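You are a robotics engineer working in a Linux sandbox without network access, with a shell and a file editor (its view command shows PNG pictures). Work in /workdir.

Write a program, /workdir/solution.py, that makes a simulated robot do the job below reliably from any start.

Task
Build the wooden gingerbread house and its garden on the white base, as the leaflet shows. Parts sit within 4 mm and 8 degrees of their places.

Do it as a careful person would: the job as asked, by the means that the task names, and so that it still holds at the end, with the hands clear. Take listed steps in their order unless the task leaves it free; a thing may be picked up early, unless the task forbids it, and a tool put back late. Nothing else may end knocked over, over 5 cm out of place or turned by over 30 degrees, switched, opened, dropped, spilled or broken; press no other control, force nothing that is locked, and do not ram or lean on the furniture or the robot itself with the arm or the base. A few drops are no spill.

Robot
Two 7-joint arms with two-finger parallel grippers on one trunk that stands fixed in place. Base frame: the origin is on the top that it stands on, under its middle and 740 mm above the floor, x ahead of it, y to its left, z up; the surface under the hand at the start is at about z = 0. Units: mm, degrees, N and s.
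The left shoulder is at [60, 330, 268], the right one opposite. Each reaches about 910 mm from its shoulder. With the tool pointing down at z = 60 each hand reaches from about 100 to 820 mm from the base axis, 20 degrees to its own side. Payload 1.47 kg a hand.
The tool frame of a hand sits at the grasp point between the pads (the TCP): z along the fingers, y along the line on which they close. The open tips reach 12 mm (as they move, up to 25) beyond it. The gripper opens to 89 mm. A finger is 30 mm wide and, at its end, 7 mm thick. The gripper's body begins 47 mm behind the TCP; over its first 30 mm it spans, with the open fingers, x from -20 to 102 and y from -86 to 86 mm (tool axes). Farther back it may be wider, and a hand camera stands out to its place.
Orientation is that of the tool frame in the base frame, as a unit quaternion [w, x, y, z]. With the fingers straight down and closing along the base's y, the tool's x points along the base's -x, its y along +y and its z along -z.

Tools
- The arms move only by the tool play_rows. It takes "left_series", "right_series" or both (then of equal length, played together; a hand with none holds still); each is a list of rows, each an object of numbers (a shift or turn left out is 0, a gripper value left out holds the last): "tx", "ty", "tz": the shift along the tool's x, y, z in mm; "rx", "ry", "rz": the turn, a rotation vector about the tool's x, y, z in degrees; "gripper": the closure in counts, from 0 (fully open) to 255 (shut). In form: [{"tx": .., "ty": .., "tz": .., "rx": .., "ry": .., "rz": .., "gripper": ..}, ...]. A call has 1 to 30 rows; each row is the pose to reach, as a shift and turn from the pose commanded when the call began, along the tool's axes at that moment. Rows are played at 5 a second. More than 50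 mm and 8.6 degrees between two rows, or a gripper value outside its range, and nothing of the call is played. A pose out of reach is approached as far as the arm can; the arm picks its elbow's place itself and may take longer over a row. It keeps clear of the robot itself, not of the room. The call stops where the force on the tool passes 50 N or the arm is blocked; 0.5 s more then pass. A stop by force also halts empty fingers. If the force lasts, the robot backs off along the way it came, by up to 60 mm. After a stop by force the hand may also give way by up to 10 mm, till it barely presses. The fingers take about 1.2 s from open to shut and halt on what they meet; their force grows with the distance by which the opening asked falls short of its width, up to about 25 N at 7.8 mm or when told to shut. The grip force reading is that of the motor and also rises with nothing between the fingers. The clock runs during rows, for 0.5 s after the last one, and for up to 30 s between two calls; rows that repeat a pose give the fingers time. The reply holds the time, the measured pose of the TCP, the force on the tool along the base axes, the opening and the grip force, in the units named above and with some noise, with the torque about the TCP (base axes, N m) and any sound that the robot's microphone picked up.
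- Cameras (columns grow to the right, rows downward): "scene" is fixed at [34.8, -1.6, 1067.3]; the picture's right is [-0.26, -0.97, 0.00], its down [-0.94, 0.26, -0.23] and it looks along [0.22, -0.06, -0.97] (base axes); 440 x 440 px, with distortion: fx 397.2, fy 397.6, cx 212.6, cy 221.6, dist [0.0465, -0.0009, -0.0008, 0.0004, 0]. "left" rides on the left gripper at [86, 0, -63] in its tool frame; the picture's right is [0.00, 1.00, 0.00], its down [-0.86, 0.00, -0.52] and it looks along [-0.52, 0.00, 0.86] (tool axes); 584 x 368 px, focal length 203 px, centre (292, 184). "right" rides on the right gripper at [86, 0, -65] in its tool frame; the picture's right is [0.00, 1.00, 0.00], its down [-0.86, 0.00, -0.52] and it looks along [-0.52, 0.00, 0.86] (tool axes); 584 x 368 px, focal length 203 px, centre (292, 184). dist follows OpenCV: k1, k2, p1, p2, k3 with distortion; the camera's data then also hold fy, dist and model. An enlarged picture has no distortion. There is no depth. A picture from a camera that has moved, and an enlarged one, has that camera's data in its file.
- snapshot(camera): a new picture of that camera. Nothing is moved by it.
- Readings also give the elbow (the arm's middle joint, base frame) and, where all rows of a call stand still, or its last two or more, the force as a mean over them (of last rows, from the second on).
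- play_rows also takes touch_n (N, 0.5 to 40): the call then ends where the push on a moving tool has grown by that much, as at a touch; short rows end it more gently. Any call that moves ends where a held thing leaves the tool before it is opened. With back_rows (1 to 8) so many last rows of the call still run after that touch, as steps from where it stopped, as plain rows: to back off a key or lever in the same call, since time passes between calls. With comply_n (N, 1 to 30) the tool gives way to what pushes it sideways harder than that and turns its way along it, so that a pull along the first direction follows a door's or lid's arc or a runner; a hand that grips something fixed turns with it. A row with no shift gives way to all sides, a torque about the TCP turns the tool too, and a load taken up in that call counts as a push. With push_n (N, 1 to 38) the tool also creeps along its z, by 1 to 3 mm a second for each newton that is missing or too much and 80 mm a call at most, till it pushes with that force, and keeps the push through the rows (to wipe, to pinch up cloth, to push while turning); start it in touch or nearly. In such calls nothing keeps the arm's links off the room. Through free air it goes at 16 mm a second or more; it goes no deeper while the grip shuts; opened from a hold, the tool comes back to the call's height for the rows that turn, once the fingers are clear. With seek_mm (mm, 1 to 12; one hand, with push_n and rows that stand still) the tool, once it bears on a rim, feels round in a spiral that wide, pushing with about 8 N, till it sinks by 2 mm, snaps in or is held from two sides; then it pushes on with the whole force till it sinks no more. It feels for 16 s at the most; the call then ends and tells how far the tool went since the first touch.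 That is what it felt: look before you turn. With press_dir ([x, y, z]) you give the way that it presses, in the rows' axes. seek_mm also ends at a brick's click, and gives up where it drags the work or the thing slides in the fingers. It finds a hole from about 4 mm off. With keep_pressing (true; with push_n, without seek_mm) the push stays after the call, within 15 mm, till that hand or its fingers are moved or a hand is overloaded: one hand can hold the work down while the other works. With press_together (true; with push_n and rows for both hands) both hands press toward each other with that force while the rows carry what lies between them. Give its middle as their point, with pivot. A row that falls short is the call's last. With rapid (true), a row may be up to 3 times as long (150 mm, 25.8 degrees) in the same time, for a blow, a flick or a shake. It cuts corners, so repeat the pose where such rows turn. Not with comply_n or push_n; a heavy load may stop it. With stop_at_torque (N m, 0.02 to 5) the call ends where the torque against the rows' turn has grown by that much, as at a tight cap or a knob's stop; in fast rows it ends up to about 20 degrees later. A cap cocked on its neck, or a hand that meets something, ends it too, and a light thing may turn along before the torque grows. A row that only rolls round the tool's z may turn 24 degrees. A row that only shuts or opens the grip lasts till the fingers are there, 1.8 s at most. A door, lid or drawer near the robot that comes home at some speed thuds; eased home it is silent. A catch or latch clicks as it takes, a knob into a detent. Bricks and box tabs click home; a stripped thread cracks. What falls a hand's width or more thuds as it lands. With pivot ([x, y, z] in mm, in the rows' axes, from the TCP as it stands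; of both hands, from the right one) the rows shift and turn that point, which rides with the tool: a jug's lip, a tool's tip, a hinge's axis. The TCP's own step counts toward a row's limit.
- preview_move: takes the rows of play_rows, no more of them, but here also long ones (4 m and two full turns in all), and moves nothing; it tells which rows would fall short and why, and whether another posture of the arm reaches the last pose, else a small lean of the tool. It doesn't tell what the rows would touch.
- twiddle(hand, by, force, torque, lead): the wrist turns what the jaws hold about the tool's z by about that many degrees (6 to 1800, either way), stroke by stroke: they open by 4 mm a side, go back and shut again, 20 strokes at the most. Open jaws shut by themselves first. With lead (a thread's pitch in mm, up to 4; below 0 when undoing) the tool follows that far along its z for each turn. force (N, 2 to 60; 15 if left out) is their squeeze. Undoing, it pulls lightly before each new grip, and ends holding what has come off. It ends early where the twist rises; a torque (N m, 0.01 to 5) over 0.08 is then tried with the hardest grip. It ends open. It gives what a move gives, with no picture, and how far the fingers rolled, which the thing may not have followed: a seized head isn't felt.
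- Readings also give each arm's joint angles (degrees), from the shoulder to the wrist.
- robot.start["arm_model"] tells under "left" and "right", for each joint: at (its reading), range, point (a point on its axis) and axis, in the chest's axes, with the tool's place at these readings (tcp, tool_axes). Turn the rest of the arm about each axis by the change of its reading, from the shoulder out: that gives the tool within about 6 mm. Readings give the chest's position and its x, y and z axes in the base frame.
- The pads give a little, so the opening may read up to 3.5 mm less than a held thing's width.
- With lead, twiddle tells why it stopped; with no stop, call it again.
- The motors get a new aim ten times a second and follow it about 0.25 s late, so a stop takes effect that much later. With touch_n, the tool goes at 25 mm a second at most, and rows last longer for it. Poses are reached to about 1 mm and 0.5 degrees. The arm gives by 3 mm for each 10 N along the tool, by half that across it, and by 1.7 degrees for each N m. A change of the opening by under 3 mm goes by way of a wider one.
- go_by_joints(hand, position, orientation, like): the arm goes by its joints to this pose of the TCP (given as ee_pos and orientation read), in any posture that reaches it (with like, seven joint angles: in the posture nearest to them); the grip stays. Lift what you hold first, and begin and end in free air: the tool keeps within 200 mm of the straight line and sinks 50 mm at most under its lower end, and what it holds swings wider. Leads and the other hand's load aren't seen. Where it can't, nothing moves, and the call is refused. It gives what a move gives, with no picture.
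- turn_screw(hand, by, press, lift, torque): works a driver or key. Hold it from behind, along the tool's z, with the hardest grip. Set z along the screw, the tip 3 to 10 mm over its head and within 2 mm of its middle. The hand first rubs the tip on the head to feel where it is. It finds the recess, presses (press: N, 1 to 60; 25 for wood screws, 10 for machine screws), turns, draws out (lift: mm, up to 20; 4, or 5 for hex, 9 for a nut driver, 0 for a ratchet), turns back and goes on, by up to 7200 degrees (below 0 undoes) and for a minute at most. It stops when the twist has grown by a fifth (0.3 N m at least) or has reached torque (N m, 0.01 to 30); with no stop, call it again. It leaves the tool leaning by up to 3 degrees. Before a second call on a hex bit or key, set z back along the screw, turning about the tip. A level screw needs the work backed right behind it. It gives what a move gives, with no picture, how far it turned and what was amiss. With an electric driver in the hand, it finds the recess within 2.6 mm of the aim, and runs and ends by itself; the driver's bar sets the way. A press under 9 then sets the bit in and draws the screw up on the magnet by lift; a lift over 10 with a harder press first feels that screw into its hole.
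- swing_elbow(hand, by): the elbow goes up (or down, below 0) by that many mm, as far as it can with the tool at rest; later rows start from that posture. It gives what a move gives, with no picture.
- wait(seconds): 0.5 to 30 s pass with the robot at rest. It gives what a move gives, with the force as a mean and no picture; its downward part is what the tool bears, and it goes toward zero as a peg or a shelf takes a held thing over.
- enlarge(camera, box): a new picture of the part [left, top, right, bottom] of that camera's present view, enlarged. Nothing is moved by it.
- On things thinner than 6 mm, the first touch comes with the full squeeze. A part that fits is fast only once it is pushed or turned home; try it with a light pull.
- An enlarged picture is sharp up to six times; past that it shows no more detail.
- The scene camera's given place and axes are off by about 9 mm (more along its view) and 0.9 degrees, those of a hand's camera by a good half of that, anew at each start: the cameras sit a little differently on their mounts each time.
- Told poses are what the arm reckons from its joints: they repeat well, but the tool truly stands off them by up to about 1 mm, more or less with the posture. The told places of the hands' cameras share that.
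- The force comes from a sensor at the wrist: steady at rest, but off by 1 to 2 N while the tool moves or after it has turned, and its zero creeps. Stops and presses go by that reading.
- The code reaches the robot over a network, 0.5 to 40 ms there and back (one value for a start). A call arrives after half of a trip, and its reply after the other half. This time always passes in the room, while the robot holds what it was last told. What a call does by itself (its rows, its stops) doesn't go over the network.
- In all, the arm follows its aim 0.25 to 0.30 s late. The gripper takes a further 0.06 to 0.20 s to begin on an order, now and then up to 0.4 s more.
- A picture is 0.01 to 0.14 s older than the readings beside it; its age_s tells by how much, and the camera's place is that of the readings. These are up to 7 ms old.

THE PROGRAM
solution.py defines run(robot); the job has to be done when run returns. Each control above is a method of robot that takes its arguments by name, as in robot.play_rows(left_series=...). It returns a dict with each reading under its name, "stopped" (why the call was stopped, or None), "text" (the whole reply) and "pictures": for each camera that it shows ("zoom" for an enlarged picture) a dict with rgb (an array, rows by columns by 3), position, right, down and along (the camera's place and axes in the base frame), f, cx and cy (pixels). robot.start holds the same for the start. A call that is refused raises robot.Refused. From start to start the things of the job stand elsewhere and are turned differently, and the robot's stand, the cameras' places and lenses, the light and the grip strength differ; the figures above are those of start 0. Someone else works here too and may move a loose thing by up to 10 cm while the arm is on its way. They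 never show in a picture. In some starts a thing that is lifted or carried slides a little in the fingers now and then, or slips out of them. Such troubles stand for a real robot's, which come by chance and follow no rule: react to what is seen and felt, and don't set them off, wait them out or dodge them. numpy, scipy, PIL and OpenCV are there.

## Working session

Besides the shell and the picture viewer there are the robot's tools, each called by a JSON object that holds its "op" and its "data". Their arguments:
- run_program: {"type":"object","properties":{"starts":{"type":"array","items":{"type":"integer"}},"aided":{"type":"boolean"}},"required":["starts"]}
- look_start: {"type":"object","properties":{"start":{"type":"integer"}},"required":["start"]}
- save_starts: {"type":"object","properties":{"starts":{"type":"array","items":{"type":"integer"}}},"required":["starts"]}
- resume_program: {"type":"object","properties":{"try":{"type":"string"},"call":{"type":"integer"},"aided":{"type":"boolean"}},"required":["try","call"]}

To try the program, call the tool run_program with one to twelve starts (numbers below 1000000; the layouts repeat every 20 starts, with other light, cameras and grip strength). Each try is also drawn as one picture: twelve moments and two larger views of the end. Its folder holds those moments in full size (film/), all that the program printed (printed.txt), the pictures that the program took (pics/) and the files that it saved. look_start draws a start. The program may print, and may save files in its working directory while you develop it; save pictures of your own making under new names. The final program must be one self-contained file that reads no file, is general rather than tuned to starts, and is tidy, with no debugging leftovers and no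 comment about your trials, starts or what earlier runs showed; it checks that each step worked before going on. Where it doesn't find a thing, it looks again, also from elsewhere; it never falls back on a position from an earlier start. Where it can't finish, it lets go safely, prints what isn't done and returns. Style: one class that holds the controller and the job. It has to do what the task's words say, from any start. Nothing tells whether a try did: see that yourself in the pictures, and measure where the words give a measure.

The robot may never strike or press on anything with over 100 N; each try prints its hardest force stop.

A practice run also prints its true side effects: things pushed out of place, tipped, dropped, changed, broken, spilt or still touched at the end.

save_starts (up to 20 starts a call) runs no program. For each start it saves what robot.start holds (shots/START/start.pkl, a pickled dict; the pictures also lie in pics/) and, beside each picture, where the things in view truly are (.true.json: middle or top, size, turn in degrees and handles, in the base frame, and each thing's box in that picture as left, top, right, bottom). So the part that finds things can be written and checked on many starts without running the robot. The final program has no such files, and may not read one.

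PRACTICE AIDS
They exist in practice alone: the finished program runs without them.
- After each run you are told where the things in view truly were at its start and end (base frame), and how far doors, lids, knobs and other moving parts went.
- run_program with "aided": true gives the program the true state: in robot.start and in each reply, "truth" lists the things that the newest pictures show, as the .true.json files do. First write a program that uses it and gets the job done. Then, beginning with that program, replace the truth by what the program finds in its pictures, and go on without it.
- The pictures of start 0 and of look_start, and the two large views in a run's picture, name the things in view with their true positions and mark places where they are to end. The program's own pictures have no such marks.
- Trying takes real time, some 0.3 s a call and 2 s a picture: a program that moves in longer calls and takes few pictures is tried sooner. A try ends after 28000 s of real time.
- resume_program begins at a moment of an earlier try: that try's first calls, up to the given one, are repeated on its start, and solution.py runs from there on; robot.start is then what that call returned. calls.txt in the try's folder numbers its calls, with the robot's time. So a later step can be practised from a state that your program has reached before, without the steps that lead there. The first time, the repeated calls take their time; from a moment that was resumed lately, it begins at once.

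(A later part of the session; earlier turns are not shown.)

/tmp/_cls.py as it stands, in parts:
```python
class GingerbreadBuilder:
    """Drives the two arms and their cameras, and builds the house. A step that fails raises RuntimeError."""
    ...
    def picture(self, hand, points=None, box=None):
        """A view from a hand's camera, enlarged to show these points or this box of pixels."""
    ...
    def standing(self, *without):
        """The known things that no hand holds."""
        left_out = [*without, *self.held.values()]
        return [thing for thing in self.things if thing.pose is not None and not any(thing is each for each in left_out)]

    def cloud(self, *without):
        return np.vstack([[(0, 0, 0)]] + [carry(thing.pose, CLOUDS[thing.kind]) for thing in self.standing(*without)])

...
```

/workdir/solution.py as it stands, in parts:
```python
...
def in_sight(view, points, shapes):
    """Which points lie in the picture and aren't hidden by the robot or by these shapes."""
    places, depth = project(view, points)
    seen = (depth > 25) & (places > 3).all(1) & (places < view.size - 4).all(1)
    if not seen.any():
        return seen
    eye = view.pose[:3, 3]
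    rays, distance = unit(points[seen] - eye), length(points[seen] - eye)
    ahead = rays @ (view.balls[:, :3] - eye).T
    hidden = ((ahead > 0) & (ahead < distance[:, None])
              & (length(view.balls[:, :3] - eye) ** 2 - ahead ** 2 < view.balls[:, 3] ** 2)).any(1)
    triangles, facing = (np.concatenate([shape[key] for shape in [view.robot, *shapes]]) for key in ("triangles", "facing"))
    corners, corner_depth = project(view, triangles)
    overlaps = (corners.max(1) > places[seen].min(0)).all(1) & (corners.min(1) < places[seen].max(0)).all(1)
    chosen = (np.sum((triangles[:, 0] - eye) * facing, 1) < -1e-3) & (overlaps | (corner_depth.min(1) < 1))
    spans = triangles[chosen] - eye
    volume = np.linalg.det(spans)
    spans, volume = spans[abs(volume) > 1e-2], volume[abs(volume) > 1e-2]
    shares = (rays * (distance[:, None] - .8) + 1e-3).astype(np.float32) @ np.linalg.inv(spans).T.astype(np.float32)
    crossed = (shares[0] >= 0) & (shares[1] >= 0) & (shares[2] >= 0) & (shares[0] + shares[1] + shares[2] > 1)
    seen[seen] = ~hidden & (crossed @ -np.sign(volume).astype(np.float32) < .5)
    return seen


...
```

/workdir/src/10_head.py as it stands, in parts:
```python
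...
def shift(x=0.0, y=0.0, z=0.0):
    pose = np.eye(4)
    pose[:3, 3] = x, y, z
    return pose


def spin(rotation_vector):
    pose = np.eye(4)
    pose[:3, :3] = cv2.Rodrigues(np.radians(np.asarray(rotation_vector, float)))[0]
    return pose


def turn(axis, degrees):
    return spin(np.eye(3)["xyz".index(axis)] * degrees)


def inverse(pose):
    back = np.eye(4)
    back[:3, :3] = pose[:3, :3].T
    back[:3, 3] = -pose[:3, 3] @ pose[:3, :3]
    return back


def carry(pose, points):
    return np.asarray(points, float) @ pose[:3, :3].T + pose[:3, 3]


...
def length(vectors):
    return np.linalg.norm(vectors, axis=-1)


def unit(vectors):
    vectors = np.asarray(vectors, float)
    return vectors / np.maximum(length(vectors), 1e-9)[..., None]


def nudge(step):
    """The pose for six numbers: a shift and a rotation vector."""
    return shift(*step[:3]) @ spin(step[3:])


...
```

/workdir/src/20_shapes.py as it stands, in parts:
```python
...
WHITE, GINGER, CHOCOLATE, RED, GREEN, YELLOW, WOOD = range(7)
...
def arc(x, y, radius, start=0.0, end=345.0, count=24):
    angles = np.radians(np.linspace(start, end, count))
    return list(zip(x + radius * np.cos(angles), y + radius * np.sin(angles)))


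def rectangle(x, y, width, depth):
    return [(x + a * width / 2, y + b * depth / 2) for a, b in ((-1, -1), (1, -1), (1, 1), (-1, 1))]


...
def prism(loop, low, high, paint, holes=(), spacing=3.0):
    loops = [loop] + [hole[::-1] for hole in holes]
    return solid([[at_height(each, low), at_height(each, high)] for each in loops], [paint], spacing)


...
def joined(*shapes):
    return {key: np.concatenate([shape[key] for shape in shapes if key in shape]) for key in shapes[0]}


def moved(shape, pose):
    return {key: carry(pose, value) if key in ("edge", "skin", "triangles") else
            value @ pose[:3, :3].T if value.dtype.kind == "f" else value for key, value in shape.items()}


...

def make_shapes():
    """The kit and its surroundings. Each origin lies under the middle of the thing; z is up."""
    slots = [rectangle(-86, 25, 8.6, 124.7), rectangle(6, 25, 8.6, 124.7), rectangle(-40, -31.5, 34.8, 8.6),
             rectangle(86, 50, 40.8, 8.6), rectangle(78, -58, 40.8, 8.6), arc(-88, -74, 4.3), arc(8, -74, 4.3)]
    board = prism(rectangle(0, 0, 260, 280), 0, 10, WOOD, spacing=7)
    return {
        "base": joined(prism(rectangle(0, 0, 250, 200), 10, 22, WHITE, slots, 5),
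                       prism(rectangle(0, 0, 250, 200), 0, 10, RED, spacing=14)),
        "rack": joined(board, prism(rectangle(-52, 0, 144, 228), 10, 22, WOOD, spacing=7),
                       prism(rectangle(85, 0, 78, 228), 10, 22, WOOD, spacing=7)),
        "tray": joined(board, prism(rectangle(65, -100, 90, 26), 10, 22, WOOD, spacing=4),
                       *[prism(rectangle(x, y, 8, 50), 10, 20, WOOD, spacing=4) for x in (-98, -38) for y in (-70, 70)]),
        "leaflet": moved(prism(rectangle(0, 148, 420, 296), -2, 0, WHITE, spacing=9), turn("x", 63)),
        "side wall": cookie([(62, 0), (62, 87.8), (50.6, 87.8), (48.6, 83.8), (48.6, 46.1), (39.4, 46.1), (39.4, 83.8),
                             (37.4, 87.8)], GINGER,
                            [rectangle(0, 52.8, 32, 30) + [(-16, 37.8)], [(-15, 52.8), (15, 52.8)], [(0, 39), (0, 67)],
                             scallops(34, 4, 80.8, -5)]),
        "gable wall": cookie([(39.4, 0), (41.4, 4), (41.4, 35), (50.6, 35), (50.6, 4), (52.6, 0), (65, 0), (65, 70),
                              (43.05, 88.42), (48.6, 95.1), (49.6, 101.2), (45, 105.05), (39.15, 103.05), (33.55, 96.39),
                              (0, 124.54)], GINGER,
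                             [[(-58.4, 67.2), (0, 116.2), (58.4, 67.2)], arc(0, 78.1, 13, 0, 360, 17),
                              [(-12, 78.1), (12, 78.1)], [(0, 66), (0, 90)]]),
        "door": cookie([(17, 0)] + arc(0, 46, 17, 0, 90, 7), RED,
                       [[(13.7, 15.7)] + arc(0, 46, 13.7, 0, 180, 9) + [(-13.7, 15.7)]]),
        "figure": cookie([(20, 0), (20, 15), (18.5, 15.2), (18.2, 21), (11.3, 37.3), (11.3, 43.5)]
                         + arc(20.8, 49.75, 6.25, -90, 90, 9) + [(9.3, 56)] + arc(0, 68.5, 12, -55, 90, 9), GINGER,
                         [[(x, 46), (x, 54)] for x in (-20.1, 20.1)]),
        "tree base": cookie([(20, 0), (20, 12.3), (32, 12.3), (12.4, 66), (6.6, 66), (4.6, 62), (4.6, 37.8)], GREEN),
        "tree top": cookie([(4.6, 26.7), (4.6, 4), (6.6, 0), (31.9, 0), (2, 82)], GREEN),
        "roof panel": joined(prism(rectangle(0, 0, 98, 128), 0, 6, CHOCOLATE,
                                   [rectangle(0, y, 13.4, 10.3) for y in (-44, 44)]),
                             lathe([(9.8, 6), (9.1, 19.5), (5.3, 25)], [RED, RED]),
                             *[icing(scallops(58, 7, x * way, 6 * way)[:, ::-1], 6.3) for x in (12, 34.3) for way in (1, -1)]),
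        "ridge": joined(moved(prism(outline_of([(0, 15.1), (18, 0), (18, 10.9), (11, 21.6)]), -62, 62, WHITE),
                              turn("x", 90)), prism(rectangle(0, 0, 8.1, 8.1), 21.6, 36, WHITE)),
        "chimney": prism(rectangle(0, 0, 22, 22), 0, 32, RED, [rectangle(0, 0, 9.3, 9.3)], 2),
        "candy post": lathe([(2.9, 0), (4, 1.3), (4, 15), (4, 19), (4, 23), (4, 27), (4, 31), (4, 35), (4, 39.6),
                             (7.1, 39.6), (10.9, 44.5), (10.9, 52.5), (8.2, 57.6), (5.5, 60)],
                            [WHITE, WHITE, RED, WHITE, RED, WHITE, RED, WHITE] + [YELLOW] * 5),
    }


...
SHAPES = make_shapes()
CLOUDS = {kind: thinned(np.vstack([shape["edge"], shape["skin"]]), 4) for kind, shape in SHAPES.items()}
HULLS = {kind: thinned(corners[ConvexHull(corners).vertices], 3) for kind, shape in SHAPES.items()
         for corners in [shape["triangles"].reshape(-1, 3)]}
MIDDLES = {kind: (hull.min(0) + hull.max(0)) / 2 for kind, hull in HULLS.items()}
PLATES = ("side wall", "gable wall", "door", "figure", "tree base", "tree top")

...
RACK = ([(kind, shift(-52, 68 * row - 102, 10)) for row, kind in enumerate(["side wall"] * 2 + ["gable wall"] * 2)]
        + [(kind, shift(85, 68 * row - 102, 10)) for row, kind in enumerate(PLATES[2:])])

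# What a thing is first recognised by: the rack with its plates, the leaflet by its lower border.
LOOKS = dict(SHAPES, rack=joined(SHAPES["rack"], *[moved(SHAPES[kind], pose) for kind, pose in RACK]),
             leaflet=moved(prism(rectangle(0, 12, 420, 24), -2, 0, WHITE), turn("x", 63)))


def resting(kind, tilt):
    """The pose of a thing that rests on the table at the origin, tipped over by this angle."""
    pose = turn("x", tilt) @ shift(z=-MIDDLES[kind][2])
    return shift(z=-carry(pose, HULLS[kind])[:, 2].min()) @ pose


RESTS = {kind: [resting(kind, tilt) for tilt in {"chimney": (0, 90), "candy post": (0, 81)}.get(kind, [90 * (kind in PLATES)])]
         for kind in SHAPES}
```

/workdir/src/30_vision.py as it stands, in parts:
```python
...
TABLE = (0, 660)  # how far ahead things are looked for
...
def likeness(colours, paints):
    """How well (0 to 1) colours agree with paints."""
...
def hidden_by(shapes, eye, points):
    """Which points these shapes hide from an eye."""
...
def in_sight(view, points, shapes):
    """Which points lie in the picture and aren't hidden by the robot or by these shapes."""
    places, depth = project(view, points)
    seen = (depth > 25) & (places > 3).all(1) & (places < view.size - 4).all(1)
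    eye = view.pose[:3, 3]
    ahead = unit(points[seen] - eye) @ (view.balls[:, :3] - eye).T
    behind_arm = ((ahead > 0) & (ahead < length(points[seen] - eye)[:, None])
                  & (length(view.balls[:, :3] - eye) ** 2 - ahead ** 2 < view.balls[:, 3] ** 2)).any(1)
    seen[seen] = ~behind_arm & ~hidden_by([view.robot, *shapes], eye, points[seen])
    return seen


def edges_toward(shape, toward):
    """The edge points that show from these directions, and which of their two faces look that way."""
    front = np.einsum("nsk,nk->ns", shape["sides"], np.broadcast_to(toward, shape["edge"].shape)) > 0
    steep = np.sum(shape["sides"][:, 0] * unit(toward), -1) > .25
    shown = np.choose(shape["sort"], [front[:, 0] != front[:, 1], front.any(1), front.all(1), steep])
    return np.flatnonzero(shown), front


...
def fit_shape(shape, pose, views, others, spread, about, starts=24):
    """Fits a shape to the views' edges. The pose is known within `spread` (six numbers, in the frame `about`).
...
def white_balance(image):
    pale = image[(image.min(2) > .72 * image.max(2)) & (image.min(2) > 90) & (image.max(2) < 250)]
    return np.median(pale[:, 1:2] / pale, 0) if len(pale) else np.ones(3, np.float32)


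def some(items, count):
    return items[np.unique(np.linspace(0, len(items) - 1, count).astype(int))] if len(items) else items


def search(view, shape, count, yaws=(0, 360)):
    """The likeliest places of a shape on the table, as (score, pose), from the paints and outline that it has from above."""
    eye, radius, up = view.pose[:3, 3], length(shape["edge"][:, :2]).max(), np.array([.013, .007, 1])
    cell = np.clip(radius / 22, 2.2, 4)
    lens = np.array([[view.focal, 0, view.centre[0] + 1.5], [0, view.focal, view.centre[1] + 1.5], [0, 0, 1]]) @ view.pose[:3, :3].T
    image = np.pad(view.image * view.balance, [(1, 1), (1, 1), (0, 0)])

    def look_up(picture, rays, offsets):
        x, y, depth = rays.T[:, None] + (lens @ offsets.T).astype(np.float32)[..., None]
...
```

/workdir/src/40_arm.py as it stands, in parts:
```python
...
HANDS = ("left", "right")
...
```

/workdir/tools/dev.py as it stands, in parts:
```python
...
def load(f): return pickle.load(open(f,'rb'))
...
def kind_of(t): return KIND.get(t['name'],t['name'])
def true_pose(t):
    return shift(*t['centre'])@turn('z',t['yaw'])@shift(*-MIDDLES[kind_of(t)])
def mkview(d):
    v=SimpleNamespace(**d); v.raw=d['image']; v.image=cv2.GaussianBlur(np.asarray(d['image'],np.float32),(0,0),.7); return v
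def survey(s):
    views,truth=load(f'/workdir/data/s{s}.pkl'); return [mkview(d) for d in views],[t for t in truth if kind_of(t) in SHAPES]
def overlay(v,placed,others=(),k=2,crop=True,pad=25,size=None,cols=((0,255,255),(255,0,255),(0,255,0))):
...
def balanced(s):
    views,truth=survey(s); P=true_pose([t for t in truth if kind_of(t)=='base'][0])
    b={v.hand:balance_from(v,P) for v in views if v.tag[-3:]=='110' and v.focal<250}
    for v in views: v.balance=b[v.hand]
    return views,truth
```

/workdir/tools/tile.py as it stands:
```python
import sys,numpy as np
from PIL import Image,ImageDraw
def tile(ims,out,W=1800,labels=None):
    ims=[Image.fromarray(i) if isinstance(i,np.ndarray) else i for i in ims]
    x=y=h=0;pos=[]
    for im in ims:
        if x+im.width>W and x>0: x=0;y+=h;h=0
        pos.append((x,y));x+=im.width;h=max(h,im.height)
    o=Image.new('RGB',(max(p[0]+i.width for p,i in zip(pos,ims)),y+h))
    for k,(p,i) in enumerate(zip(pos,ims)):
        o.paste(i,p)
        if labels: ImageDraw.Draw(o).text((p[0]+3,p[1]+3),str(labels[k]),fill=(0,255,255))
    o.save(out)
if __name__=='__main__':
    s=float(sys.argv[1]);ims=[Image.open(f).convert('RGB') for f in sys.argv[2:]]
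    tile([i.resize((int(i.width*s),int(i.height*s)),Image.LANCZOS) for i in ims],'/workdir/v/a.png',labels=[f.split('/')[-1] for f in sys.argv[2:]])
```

```bash
cd /workdir && python3 - <<'E'
p='src/30_vision.py'; s=open(p).read()
s=s[:s.index('def search(')]
s+='''def marks_of(shape, cell):
    """What tells a shape from above: points of each paint, and pairs of points astride its borders, side by side."""
    up, radius = np.array([.013, .007, 1]), length(shape["edge"][:, :2]).max()
    top = shape["outward"][:, 2] > -.1
    top[top] = ~hidden_by([shape], up * 9000, shape["skin"][top] + shape["outward"][top])
    patches = {paint: some(shape["skin"][top & (shape["paint"] == paint)], 16) for paint in np.unique(shape["paint"][top])
               if radius > 40 or np.mean(shape["paint"][top] == paint) > .4}
    index, front = edges_toward(shape, up)
    index = index[~front[index].all(1) & (abs(shape["along"][index, 2]) < .92)]
    index = index[~hidden_by([shape], up * 9000, shape["edge"][index])]
    outward = unit(np.cross(shape["along"][index], up)) * np.where(front[index, :1], cell, -cell) * 1.2
    group = np.round(np.arctan2(outward[:, 1], outward[:, 0]) * 2 / np.pi) % 4 + 4 * (shape["side_paints"][index, 0] == WOOD)
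    groups = [some(np.flatnonzero(group == each), 8 + int(radius / 10)) for each in np.unique(group)]
    return patches, [[shape["edge"][index[each]] + way * outward[each] for way in (-1, 1)] for each in groups]


def search(view, shape, taken, yaws):
    """The likeliest places of a shape on the table, as (score, pose), apart from the hulls that are taken."""
    eye, radius = view.pose[:3, 3], length(shape["edge"][:, :2]).max()
    cell = np.clip(radius / 34, 2.4, 6)
    lens = np.c_[np.eye(3, 2) * view.focal, np.r_[view.centre + 1.5, 1]] @ view.pose[:3, :3].T
    image, free = np.pad(view.image * view.balance, [(1, 1), (1, 1), (0, 0)], "edge"), np.pad(np.ones(view.size[::-1]), 1)
    for places, depth in (project(view, hull) for hull in taken):
        if depth.min() > 5:
            cv2.fillConvexPoly(free, cv2.convexHull((places + 1.5).astype(np.int32)), 0)

    def look_up(picture, rays, offsets):
        x, y, depth = rays.T[:, None] + (lens @ turned @ offsets.T).astype(np.float32)[..., None]
        return picture[np.clip(y / depth, 0, view.size[1] + 1).astype(int), np.clip(x / depth, 0, view.size[0] + 1).astype(int)]

    def painted(rays, paint_map, points):
        return look_up(paint_map, rays, points).mean(0)

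    def bordered(rays, inner, outer):
        inside, outside = look_up(image, rays, inner).mean(0), look_up(image, rays, outer).mean(0)
        contrast = length(inside - outside) / (length(inside) + 40)
        return np.sqrt(.05 + contrast / (contrast + .12))

    patches, borders = marks_of(shape, cell)
    tests = sorted([(painted, cv2.dilate(likeness(image, paint), None) * free, points) for paint, points in patches.items()],
                   key=lambda test: test[1].mean()) + [(bordered, *pairs) for pairs in borders]
    spots = np.mgrid[TABLE[0]:TABLE[1]:cell, eye[1] - eye[2]:eye[1] + eye[2]:cell, 4:5].reshape(3, -1).T
    all_rays, best, best_yaw = ((spots - eye) @ lens.T).astype(np.float32), np.zeros(len(spots)), np.zeros(len(spots))
    for yaw in np.arange(*yaws, np.degrees(2 * cell / radius)):
        turned = turn("z", yaw)[:3, :3]
        alive = np.flatnonzero(painted(all_rays, tests[0][1], some(tests[0][2], 3)) > .4)
        score = np.ones(len(alive))
        for test, *details in tests:
            score = score * test(all_rays[alive], *details)
            kept = score >= max(.6 * score.max(initial=0), .01)
            alive, score = alive[kept], score[kept]
        best_yaw[alive[score > best[alive]]] = yaw
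        best[alive] = np.maximum(best[alive], score)
    found = []
    while len(found) < 5 and best.max() > .02:
        first = best.argmax()
        found.append((best[first], shift(*spots[first]) @ turn("z", best_yaw[first])))
        best[length(spots - spots[first]) < max(radius / 3, 14)] = 0
    return found


'''
s=s.replace('''    eye = view.pose[:3, 3]
    ahead =''','''    if not seen.any():
        return seen
    eye = view.pose[:3, 3]
    ahead =''')
open(p,'w').write(s)
p='src/20_shapes.py'; s=open(p).read()
s=s.replace('''    slots = [rectangle(-86, 25, 8.6, 124.7), rectangle(6, 25, 8.6, 124.7), rectangle(-40, -31.5, 34.8, 8.6),
             rectangle(86, 50, 40.8, 8.6), rectangle(78, -58, 40.8, 8.6), arc(-88, -74, 4.3), arc(8, -74, 4.3)]
''','')
s=s.replace('''def make_shapes():''','''def snow():
    """The top layer of the base."""
    slots = [rectangle(-86, 25, 8.6, 124.7), rectangle(6, 25, 8.6, 124.7), rectangle(-40, -31.5, 34.8, 8.6),
             rectangle(86, 50, 40.8, 8.6), rectangle(78, -58, 40.8, 8.6), arc(-88, -74, 4.3), arc(8, -74, 4.3)]
    return prism(rectangle(0, 0, 250, 200), 10, 22, WHITE, slots, 5)


def make_shapes():''')
s=s.replace('''joined(prism(rectangle(0, 0, 250, 200), 10, 22, WHITE, slots, 5),
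                       prism(rectangle(0, 0, 250, 200), 0, 10, RED, spacing=14))''','''joined(snow(), prism(rectangle(0, 0, 250, 200), 0, 10, RED, spacing=14))''')
s=s.replace("LOOKS = dict(SHAPES, rack","LOOKS = dict(SHAPES, base=snow(), rack")
open(p,'w').write(s)
E
cat > src/60_find.py <<'E'
    # ------------------------------------------------------------ finding things

    def scenery(self, *without):
        """The placed shapes of the known things, held ones included."""
        held = [moved(SHAPES[part.kind], self.tool[hand] @ part.in_hand) for hand, part in self.held.items()
                if part and not any(part is each for each in without)]
        return held + [moved(SHAPES[thing.kind], thing.pose) for thing in self.standing(*without)]

    def discover(self, kind, views):
        """Fits for the unknown things of this kind that the views show, the best first."""
        shape, others = LOOKS[kind], self.scenery()
        taken = [carry(thing.pose, LOOKS[thing.kind]["edge"]) for thing in self.standing()
                 if thing.kind not in ("rack", "tray") and (thing.kind != "base" or kind in ("ridge", "leaflet"))]
        yaws = (-120, -60) if kind in ("tray", "leaflet") else (0, 360)
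        seeds = [(score, pose @ rest, view) for view in views if view.whole for rest in RESTS[kind]
                 for score, pose in search(view, moved(shape, rest), taken, yaws)]
        fits = []
        for _, pose, view in sorted(seeds, key=lambda seed: -seed[0])[:4 if kind in FURNITURE else 24]:
            about = shift(*carry(pose, shape["edge"].mean(0)))
            if kind in FURNITURE:
                fits.append(fit_shape(shape, pose, [view], others, (6, 6, 4, .4, .4, 3), about))
            else:
                ray = unit(view.pose[:3, 3] - about[:3, 3])
                about = about @ spin(np.degrees(np.cross((0, 0, 1), ray)))
                fits.append(fit_shape(shape, shift(*4 * ray) @ pose, views, others, (3, 3, 12, 8, 8, 8), about))
        found = []
        for fit in sorted(fits, key=lambda fit: -fit.score):
            middle = carry(fit.pose, MIDDLES[kind])
            if all(length(carry(each.pose, CLOUDS[kind]) - middle).min() > 14 for each in found):
                found.append(fit)
        return found

E
sed -i 's/^PLATES = /FURNITURE = ("base", "rack", "tray", "leaflet")\nPLATES = /' src/20_shapes.py
sed -i "s/v.raw=d\['image'\];/v.raw=d['image']; v.whole=d['focal']<210;/" tools/dev.py
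cat >> tools/dev.py <<'E'
def blank():
    b=GingerbreadBuilder.__new__(GingerbreadBuilder); b.things=[]; b.held=dict.fromkeys(HANDS); return b
def rough_cal(views,truth):
    from scipy.optimize import least_squares
    for h in HANDS:
        obs=[]
        for v in views:
            if v.hand!=h: continue
            for t in truth:
                k=kind_of(t)
                if k in('base','roof panel','side wall') and t['tilt']==0:
                    P=true_pose(t); r=fit_shape(SHAPES[k],P,[v],[],[6,6,4,.5,.5,1],P)
                    if r.score>.5 and r.points>200:
                        pts=some(SHAPES[k]['edge'],20); obs.append((v,carry(P,pts),project(v,carry(r.pose,pts))[0]))
        f=lambda x: np.concatenate([(project(SimpleNamespace(pose=v.told@nudge(x),focal=v.focal,centre=v.centre),a)[0]-b).ravel() for v,a,b in obs]+[x/[2,2,2,.2,.2,.2]])
        x=least_squares(f,np.zeros(6),loss='soft_l1').x
        for v in views:
            if v.hand==h: v.pose=v.told@nudge(x)
E
cat > tools/t_find.py <<'E'
exec(open('/workdir/tools/dev.py').read())
for s in map(int,sys.argv[1:]):
    views,truth=survey(s); out=[]; b=blank()
    bal={v.hand:white_balance(v.image) for v in views if v.tag[-3:]=='110' and v.whole}
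    for v in views: v.balance=bal[v.hand]
    views=[v for v in views if v.tag!='base']; t0=time.time()
    for k in ('base','rack','tray','leaflet','roof panel','ridge','candy post','chimney'):
        vs=[v for v in views if not( k not in('base','rack','leaflet') and v.tag=='left400' or k=='rack' and v.hand=='right' or k in('base','leaflet') and '400' in v.tag or k=='tray' and v.hand=='left')]
        F=b.discover(k,vs); n=1+(k in('roof panel','candy post'))
        if k=='base': rough_cal(views,truth)
        T=[np.array(t['centre']) for t in truth if kind_of(t)==k]
        d=lambda P: min([length((carry(P,MIDDLES[k])-c)) for c in T],default=-1)
        out.append('%s %s/%.2f'%(k[:4],','.join('%.2f(%.0f)'%(f.score,d(f.pose)) for f in F[:n]),F[n].score if len(F)>n else 0))
        b.things+=[SimpleNamespace(kind=k,pose=f.pose) for f in F[:n]]
    pickle.dump(b.things,open(f'/workdir/data/found{s}.pkl','wb'))
    print(s,'|'.join(out).replace('0.','.'),'%.0fs'%(time.time()-t0),flush=True)
E
cat > tools/par.sh <<'E'
#!/bin/bash
# par.sh script  a b c ... : runs on two cores
export OMP_NUM_THREADS=1 OPENBLAS_NUM_THREADS=1; f=$1; shift; A=(); B=(); i=0
for x in "$@"; do if ((i%2)); then B+=($x); else A+=($x); fi; i=$((i+1)); done
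python3 $f ${A[@]} >/tmp/o1 2>&1 & python3 $f ${B[@]} >/tmp/o2 2>&1; wait; cat /tmp/o1 /tmp/o2
E
chmod +x tools/par.sh; tools/par.sh tools/t_find.py 1 2 5 7 14 18
```

```text
1 base .84(3)/.00|rack .52(2)/.00|tray .23(-1)/.11|leaf .65(28)/.27|roof .82(0),.70(1)/.19|ridg .70(1)/.51|cand .59(2),.37(1)/.23|chim .66(1)/.37 20s
5 base .82(7)/.00|rack .60(1)/.00|tray .54(-1)/.16|leaf .64(-1)/.41|roof .70(1),.57(1)/.15|ridg .64(1)/.32|cand .48(2),.47(0)/.18|chim .44(2)/.34 23s
14 base .77(12)/.00|rack .53(6)/.00|tray .41(-1)/.14|leaf .63(-1)/.41|roof .57(3),.51(1)/.13|ridg .45(320)/.42|cand .48(4),.33(1)/.13|chim .52(1)/.28 25s
2 base .82(4)/.00|rack .53(7)/.00|tray .51(1)/.17|leaf .66(-1)/.35|roof .74(1),.65(1)/.08|ridg .60(2)/.29|cand .42(3),.39(3)/.13|chim .65(1)/.30 22s
7 base .91(5)/.21|rack .56(2)/.00|tray .15(-1)/.14|leaf .65(29)/.28|roof .64(1),.61(1)/.15|ridg .68(3)/.58|cand .39(2),.35(3)/.19|chim .66(3)/.40 19s
18 base .82(10)/.17|rack .59(1)/.00|tray .20(-1)/.16|leaf .64(29)/.17|roof .60(1),.59(2)/.13|ridg .69(480)/.66|cand .60(1),.36(3)/.16|chim .65(0)/.27 23s
```

```bash
cd /workdir && sed -i 's/turn("x", 63)/turn("x", 70)/g; s/rectangle(0, 148, 420, 296)/rectangle(0, 141, 400, 282)/; s/rectangle(0, 12, 420, 24)/rectangle(0, 12, 400, 24)/' src/20_shapes.py && python3 - <<'E'
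p='src/30_vision.py'; s=open(p).read()
s=s.replace('''        if depth.min() > 5:
            cv2.fillConvexPoly(free, cv2.convexHull((places + 1.5).astype(np.int32)), 0)''','''        if (depth > 25).any():
            cv2.fillConvexPoly(free, cv2.convexHull((places[depth > 25] + 1.5).astype(np.int32)), 0)''')
open(p,'w').write(s)
p='src/60_find.py'; s=open(p).read()
s=s.replace('carry(thing.pose, LOOKS[thing.kind]["edge"]) for','carry(thing.pose, CLOUDS[thing.kind]) for')
open(p,'w').write(s)
E
tools/par.sh tools/t_find.py 1 7 14 18; cat > /tmp/b.py <<'E'
exec(open('/workdir/tools/dev.py').read())
ims=[]
for s,i in ((1,2),(7,2),(14,2),(18,2)):
    views,truth=balanced(s); rough_cal(views,truth); v=views[i]
    ims.append(overlay(v,[moved(SHAPES[t.kind],t.pose) for t in load(f'data/found{s}.pkl')],crop=False,k=1.5)[:400])
tile(ims,'v/a.png')
E
python3 /tmp/b.py
```

```text
1 base .84(3)/.00|rack .52(2)/.00|tray .23(-1)/.11|leaf .60(49)/.23|roof .82(0),.70(1)/.19|ridg .70(1)/.51|cand .59(2),.37(1)/.23|chim .66(1)/.37 24s
14 base .77(12)/.00|rack .53(6)/.00|tray .41(-1)/.14|leaf .59(-1)/.37|roof .57(3),.51(1)/.13|ridg .45(320)/.42|cand .48(4),.33(1)/.13|chim .52(1)/.28 24s
7 base .91(5)/.21|rack .56(2)/.00|tray .15(-1)/.14|leaf .60(49)/.29|roof .64(1),.61(1)/.15|ridg .68(3)/.36|cand .39(2),.35(3)/.19|chim .66(3)/.40 23s
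18 base .82(10)/.17|rack .59(1)/.00|tray .20(-1)/.16|leaf .59(49)/.19|roof .60(1),.59(2)/.13|ridg .56(2)/.43|cand .60(1),.36(3)/.16|chim .65(0)/.27 24s
```

View /workdir/v/a.png

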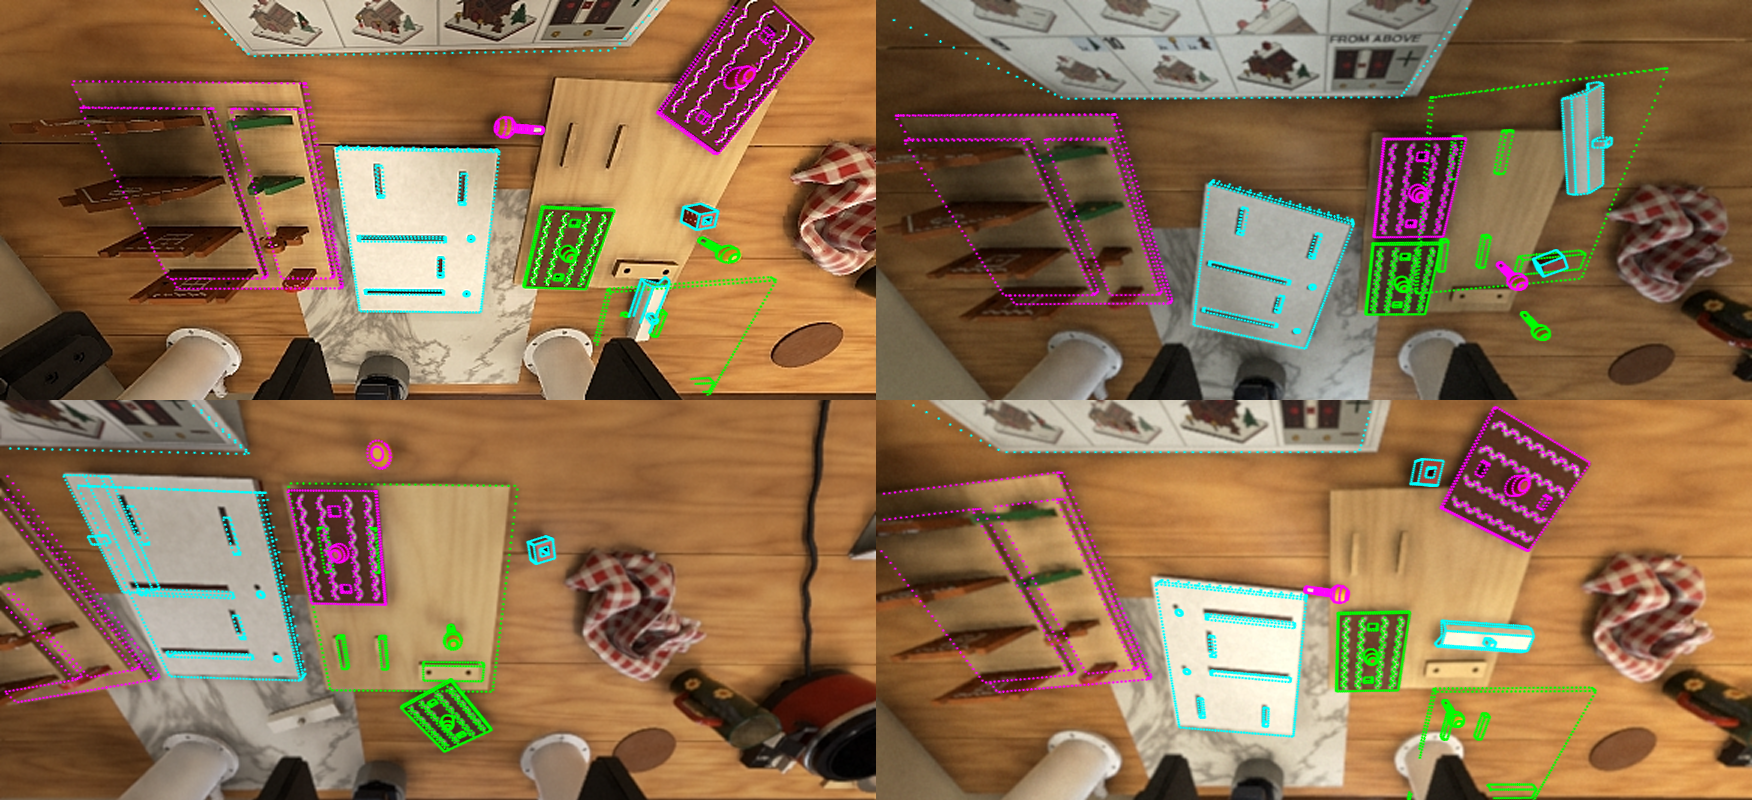

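```bash
cd /workdir && sed -i 's/turn("x", 70)/turn("x", 63)/g; s/rectangle(0, 141, 400, 282)/rectangle(0, 148, 420, 296)/; s/rectangle(0, 12, 400, 24)/rectangle(0, 12, 420, 24)/' src/20_shapes.py && python3 - <<'E'
p='src/30_vision.py'; s=open(p).read()
s=s.replace('''        return look_up(paint_map, rays, points).mean(0)
''','''        return np.minimum(look_up(paint_map, rays, points).mean(0) * (2 if radius > 170 else 1), 1)
''')
s=s.replace("(4 * (shape","(4 * (shape").replace('''% 4 + 4 * (shape["side_paints"][index, 0] == WOOD)''','''% 4
    group += 4 * (shape["side_paints"][index, 0] == WOOD) * (shape["edge"][index, 2] < 15)''')
open(p,'w').write(s)
p='src/20_shapes.py'; s=open(p).read()
s=s.replace('''def resting(''','''def overlap(thing, other):
    """The share of one placed thing that lies within the box round another."""
    local = carry(inverse(other.pose) @ thing.pose, CLOUDS[thing.kind])
    return np.mean((abs(local - MIDDLES[other.kind]) < np.ptp(HULLS[other.kind], axis=0) / 2 + 1).all(1))


def resting(''')
open(p,'w').write(s)
p='src/60_find.py'; s=open(p).read()
s=s.replace('''        taken = [carry(thing.pose, CLOUDS[thing.kind]) for thing in self.standing()
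                 if thing.kind not in ("rack", "tray") and (thing.kind != "base" or kind in ("ridge", "leaflet"))]
''','''        solid_things = [thing for thing in self.standing()
                        if thing.kind not in ("rack", "tray") and (thing.kind != "base" or kind in ("ridge", "leaflet"))]
        taken = [carry(thing.pose, CLOUDS[thing.kind]) for thing in solid_things]
''')
s=s.replace('''            middle = carry(fit.pose, MIDDLES[kind])
            if all(length(carry(each.pose, CLOUDS[kind]) - middle).min() > 14 for each in found):
''','''            fit.kind = kind
            if all(overlap(fit, each) < .3 for each in found + solid_things):
''')
open(p,'w').write(s)
E
tools/par.sh tools/t_find.py $(seq 0 19) | sort -n
```

```text
0 base .81(13)/.80|rack .69(6)/.00|tray .14(-1)/.13|leaf .67(31)/.27|roof .77(1),.76(2)/.16|ridg .78(0)/.30|cand .62(2),.50(1)/.19|chim .75(1)/.46 23s
1 base .84(3)/.28|rack .52(2)/.00|tray .50(-1)/.23|leaf .64(30)/.32|roof .82(0),.71(1)/.19|ridg .69(1)/.51|cand .59(2),.39(1)/.23|chim .65(1)/.37 21s
2 base .82(4)/.00|rack .51(3)/.00|tray .51(1)/.12|leaf .35(-1)/.27|roof .65(1),.09(338)/.08|ridg .59(2)/.43|cand .42(3),.39(3)/.13|chim .74(1)/.35 21s
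3 base .87(3)/.22|rack .69(1)/.00|tray .22(-1)/.16|leaf .64(29)/.26|roof .86(1),.76(1)/.15|ridg .69(0)/.49|cand .56(0),.52(2)/.21|chim .61(0)/.36 22s
4 base .86(4)/.21|rack .54(1)/.00|tray .14(-1)/.13|leaf .50(29)/.18|roof .55(3),.55(2)/.14|ridg .51(1)/.29|cand .54(1),.53(0)/.16|chim .43(2)/.29 25s
5 base .82(7)/.00|rack .60(1)/.00|tray .17(-1)/.15|leaf .64(-1)/.14|roof .70(1),.57(1)/.15|ridg .64(1)/.32|cand .48(2),.47(0)/.18|chim .45(2)/.34 26s
6 base .86(11)/.00|rack .65(1)/.00|tray .15(-1)/.10|leaf .59(29)/.43|roof .81(1),.76(1)/.14|ridg .72(1)/.41|cand .60(2),.41(1)/.22|chim .61(1)/.32 23s
7 base .91(5)/.21|rack .56(1)/.00|tray .40(-1)/.12|leaf .65(29)/.00|roof .65(1),.61(1)/.36|ridg .68(3)/.36|cand .39(2),.35(3)/.19|chim .66(3)/.40 23s
8 base .82(7)/.24|rack .65(1)/.00|tray .43(3)/.15|leaf .65(-1)/.29|roof .81(0),.72(1)/.16|ridg .54(12)/.28|cand .60(9),.34(3)/.15|chim .77(5)/.36 27s
9 base .80(6)/.00|rack .64(-1)/.00|tray .28(46)/.13|leaf .65(29)/.17|roof .77(1),.67(3)/.15|ridg .77(0)/.35|cand .46(4),.38(1)/.21|chim .64(1)/.33 30s
10 base .85(3)/.41|rack .63(1)/.00|tray .14(-1)/.14|leaf .66(29)/.37|roof .87(1),.79(1)/.32|ridg .75(1)/.35|cand .49(1),.37(1)/.25|chim .63(9)/.41 22s
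11 base .84(7)/.27|rack .62(1)/.00|tray .36(-1)/.18|leaf .64(29)/.24|roof .71(1),.66(2)/.15|ridg .70(4)/.29|cand .48(1),.33(1)/.20|chim .65(6)/.35 21s
12 base .84(5)/.20|rack .51(1)/.00|tray .46(-1)/.12|leaf .65(29)/.48|roof .73(0),.63(2)/.17|ridg .65(1)/.41|cand .39(3),.35(3)/.22|chim .48(10)/.45 20s
13 base .78(6)/.20|rack .61(2)/.00|tray .41(-1)/.23|leaf .35(36)/.31|roof .77(0),.74(1)/.48|ridg .64(1)/.37|cand .38(2),.36(1)/.14|chim .53(1)/.42 18s
14 base .77(12)/.69|rack .53(6)/.00|tray .56(-1)/.14|leaf .59(-1)/.20|roof .58(2),.51(1)/.13|ridg .45(320)/.42|cand .48(4),.34(1)/.11|chim .52(1)/.28 20s
15 base .80(4)/.25|rack .64(1)/.00|tray .39(-1)/.20|leaf .69(29)/.13|roof .67(1),.62(0)/.15|ridg .68(12)/.28|cand .42(10),.29(3)/.21|chim .46(638)/.39 21s
16 base .84(8)/.15|rack .61(-1)/.10|tray .12(-1)/.11|leaf .63(29)/.38|roof .74(2),.53(1)/.17|ridg .62(1)/.33|cand .41(1),.39(1)/.14|chim .35(195)/.33 26s
17 base .82(2)/.24|rack .64(1)/.00|tray .44(-1)/.18|leaf .68(28)/.00|roof .83(0),.79(1)/.14|ridg .55(4)/.33|cand .45(3),.38(3)/.15|chim .63(2)/.37 25s
18 base .82(10)/.17|rack .59(1)/.00|tray .14(-1)/.12|leaf .64(29)/.16|roof .62(1),.59(2)/.13|ridg .58(2)/.43|cand .60(1),.32(3)/.16|chim .74(1)/.27 31s
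19 base .85(6)/.00|rack .55(2)/.00|tray .16(-1)/.11|leaf .63(29)/.29|roof .72(1),.68(1)/.15|ridg .77(2)/.35|cand .51(2),.37(1)/.17|chim .49(1)/.30 30s
```

```bash
cd /workdir && python3 - <<'E'
p='src/30_vision.py'; s=open(p).read()
s=s.replace('''
    group += 4 * (shape["side_paints"][index, 0] == WOOD) * (shape["edge"][index, 2] < 15)''','')
s=s.replace('''        inside, outside = look_up(image, rays, inner).mean(0), look_up(image, rays, outer).mean(0)
        contrast = length(inside - outside) / (length(inside) + 40)
        return np.sqrt(.05 + contrast / (contrast + .12))
''','''        inside = look_up(image, rays, inner)
        change = (inside - look_up(image, rays, outer)) / (inside.sum(2, keepdims=True) + 70)
        return np.sqrt(.05 + length((change / (length(change)[..., None] + .05)).mean(0)))
''')
open(p,'w').write(s)
p='src/20_shapes.py'; s=open(p).read()
a=s.index('# What a thing is first'); b=s.index('def overlap')
s=s[:a]+'''

def below(shape, height):
    """A shape without its edge and skin points above this height."""
    low = {"edge": ("edge", "along", "sides", "side_paints", "sort"), "skin": ("skin", "outward", "paint")}
    return dict(shape, **{key: shape[key][shape[points][:, 2] < height] for points, keys in low.items() for key in keys})


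# What a thing is first recognised by.
LOOKS = dict(SHAPES, base=snow(), tray=prism(rectangle(0, 0, 260, 280), 0, 10, WOOD, spacing=7), leaflet=below(SHAPES["leaflet"], 30),
             rack=joined(SHAPES["rack"], *[moved(SHAPES[kind], pose) for kind, pose in RACK]))


'''+s[b:]
s=s.replace('WHITE, spacing=9), turn','WHITE, spacing=7), turn')
open(p,'w').write(s)
E
tools/par.sh tools/t_find.py 0 2 10 12 13 14 15 16 | sort -n;  cat > /tmp/b.py <<'E'
exec(open('/workdir/tools/dev.py').read())
ims=[]
for s in (10,12,15,16):
    views,truth=balanced(s); rough_cal(views,truth)
    c=[t for t in truth if t['name']=='chimney'][0]; print(c)
    f=[t for t in load(f'data/found{s}.pkl') if t.kind=='chimney'][0]
    for P in (f.pose,true_pose(c)):
      for i in (1,3):
        ims.append(overlay(views[i],[moved(SHAPES['chimney'],P)],size=220,pad=10))
tile(ims,'v/a.png')
E
python3 /tmp/b.py
```

```text
0 base .81(13)/.80|rack .69(6)/.00|tray .46(-1)/.29|leaf 1.00(29)/.00|roof .79(1),.77(1)/.16|ridg .82(1)/.39|cand .62(2),.37(1)/.14|chim .75(1)/.45 26s
2 base .82(4)/.32|rack .51(3)/.00|tray .49(656)/.49|leaf 1.00(-1)/.68|roof .74(1),.66(1)/.09|ridg .58(2)/.40|cand .41(4),.39(3)/.14|chim .65(1)/.26 34s
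10 base .85(3)/.28|rack .63(1)/.00|tray .63(-1)/.34|leaf 1.00(29)/.49|roof .87(1),.79(1)/.39|ridg .75(1)/.52|cand .49(1),.37(1)/.25|chim .77(1)/.41 31s
12 base .84(5)/.21|rack .51(1)/.00|tray .70(-1)/.24|leaf 1.00(29)/.17|roof .73(0),.63(2)/.29|ridg .64(1)/.49|cand .39(2),.35(3)/.15|chim .49(10)/.35 28s
13 base .78(6)/.14|rack .61(1)/.00|tray .59(-1)/.26|leaf 1.00(28)/.00|roof .77(0),.75(1)/.39|ridg .73(2)/.40|cand .37(2),.35(2)/.14|chim .73(1)/.40 30s
14 base .77(12)/.64|rack .57(9)/.00|tray .48(-1)/.40|leaf .71(-1)/.24|roof .58(2),.52(1)/.11|ridg .51(3)/.26|cand .48(4),.33(1)/.12|chim .52(1)/.28 33s
15 base .80(4)/.23|rack .65(1)/.00|tray .58(-1)/.26|leaf 1.00(29)/.22|roof .67(1),.63(0)/.33|ridg .68(12)/.34|cand .42(10),.29(3)/.21|chim .45(639)/.40 35s
16 base .84(8)/.24|rack .64(-1)/.00|tray .38(-1)/.35|leaf 1.00(29)/.10|roof .75(2),.52(0)/.16|ridg .62(1)/.34|cand .41(1),.39(1)/.15|chim .41(5)/.32 34s
{'name': 'chimney', 'centre': [325.0, -521.0, 11.0], 'size': [22.0, 22.0, 32.0], 'yaw': -10.0, 'tilt': 90, 'foot_top_z': [0.0, 22.0]}
{'name': 'chimney', 'centre': [447.0, -521.0, 11.0], 'size': [22.0, 22.0, 32.0], 'yaw': -3.0, 'tilt': 90, 'foot_top_z': [0.0, 22.0]}
{'name': 'chimney', 'centre': [196.0, -498.0, 26.0], 'size': [22.0, 22.0, 32.0], 'yaw': 48.0, 'tilt': 0, 'foot_top_z': [10.0, 42.0]}
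{'name': 'chimney', 'centre': [328.0, -370.0, 11.0], 'size': [22.0, 22.0, 32.0], 'yaw': -173.0, 'tilt': 90, 'foot_top_z': [0.0, 22.0]}
```

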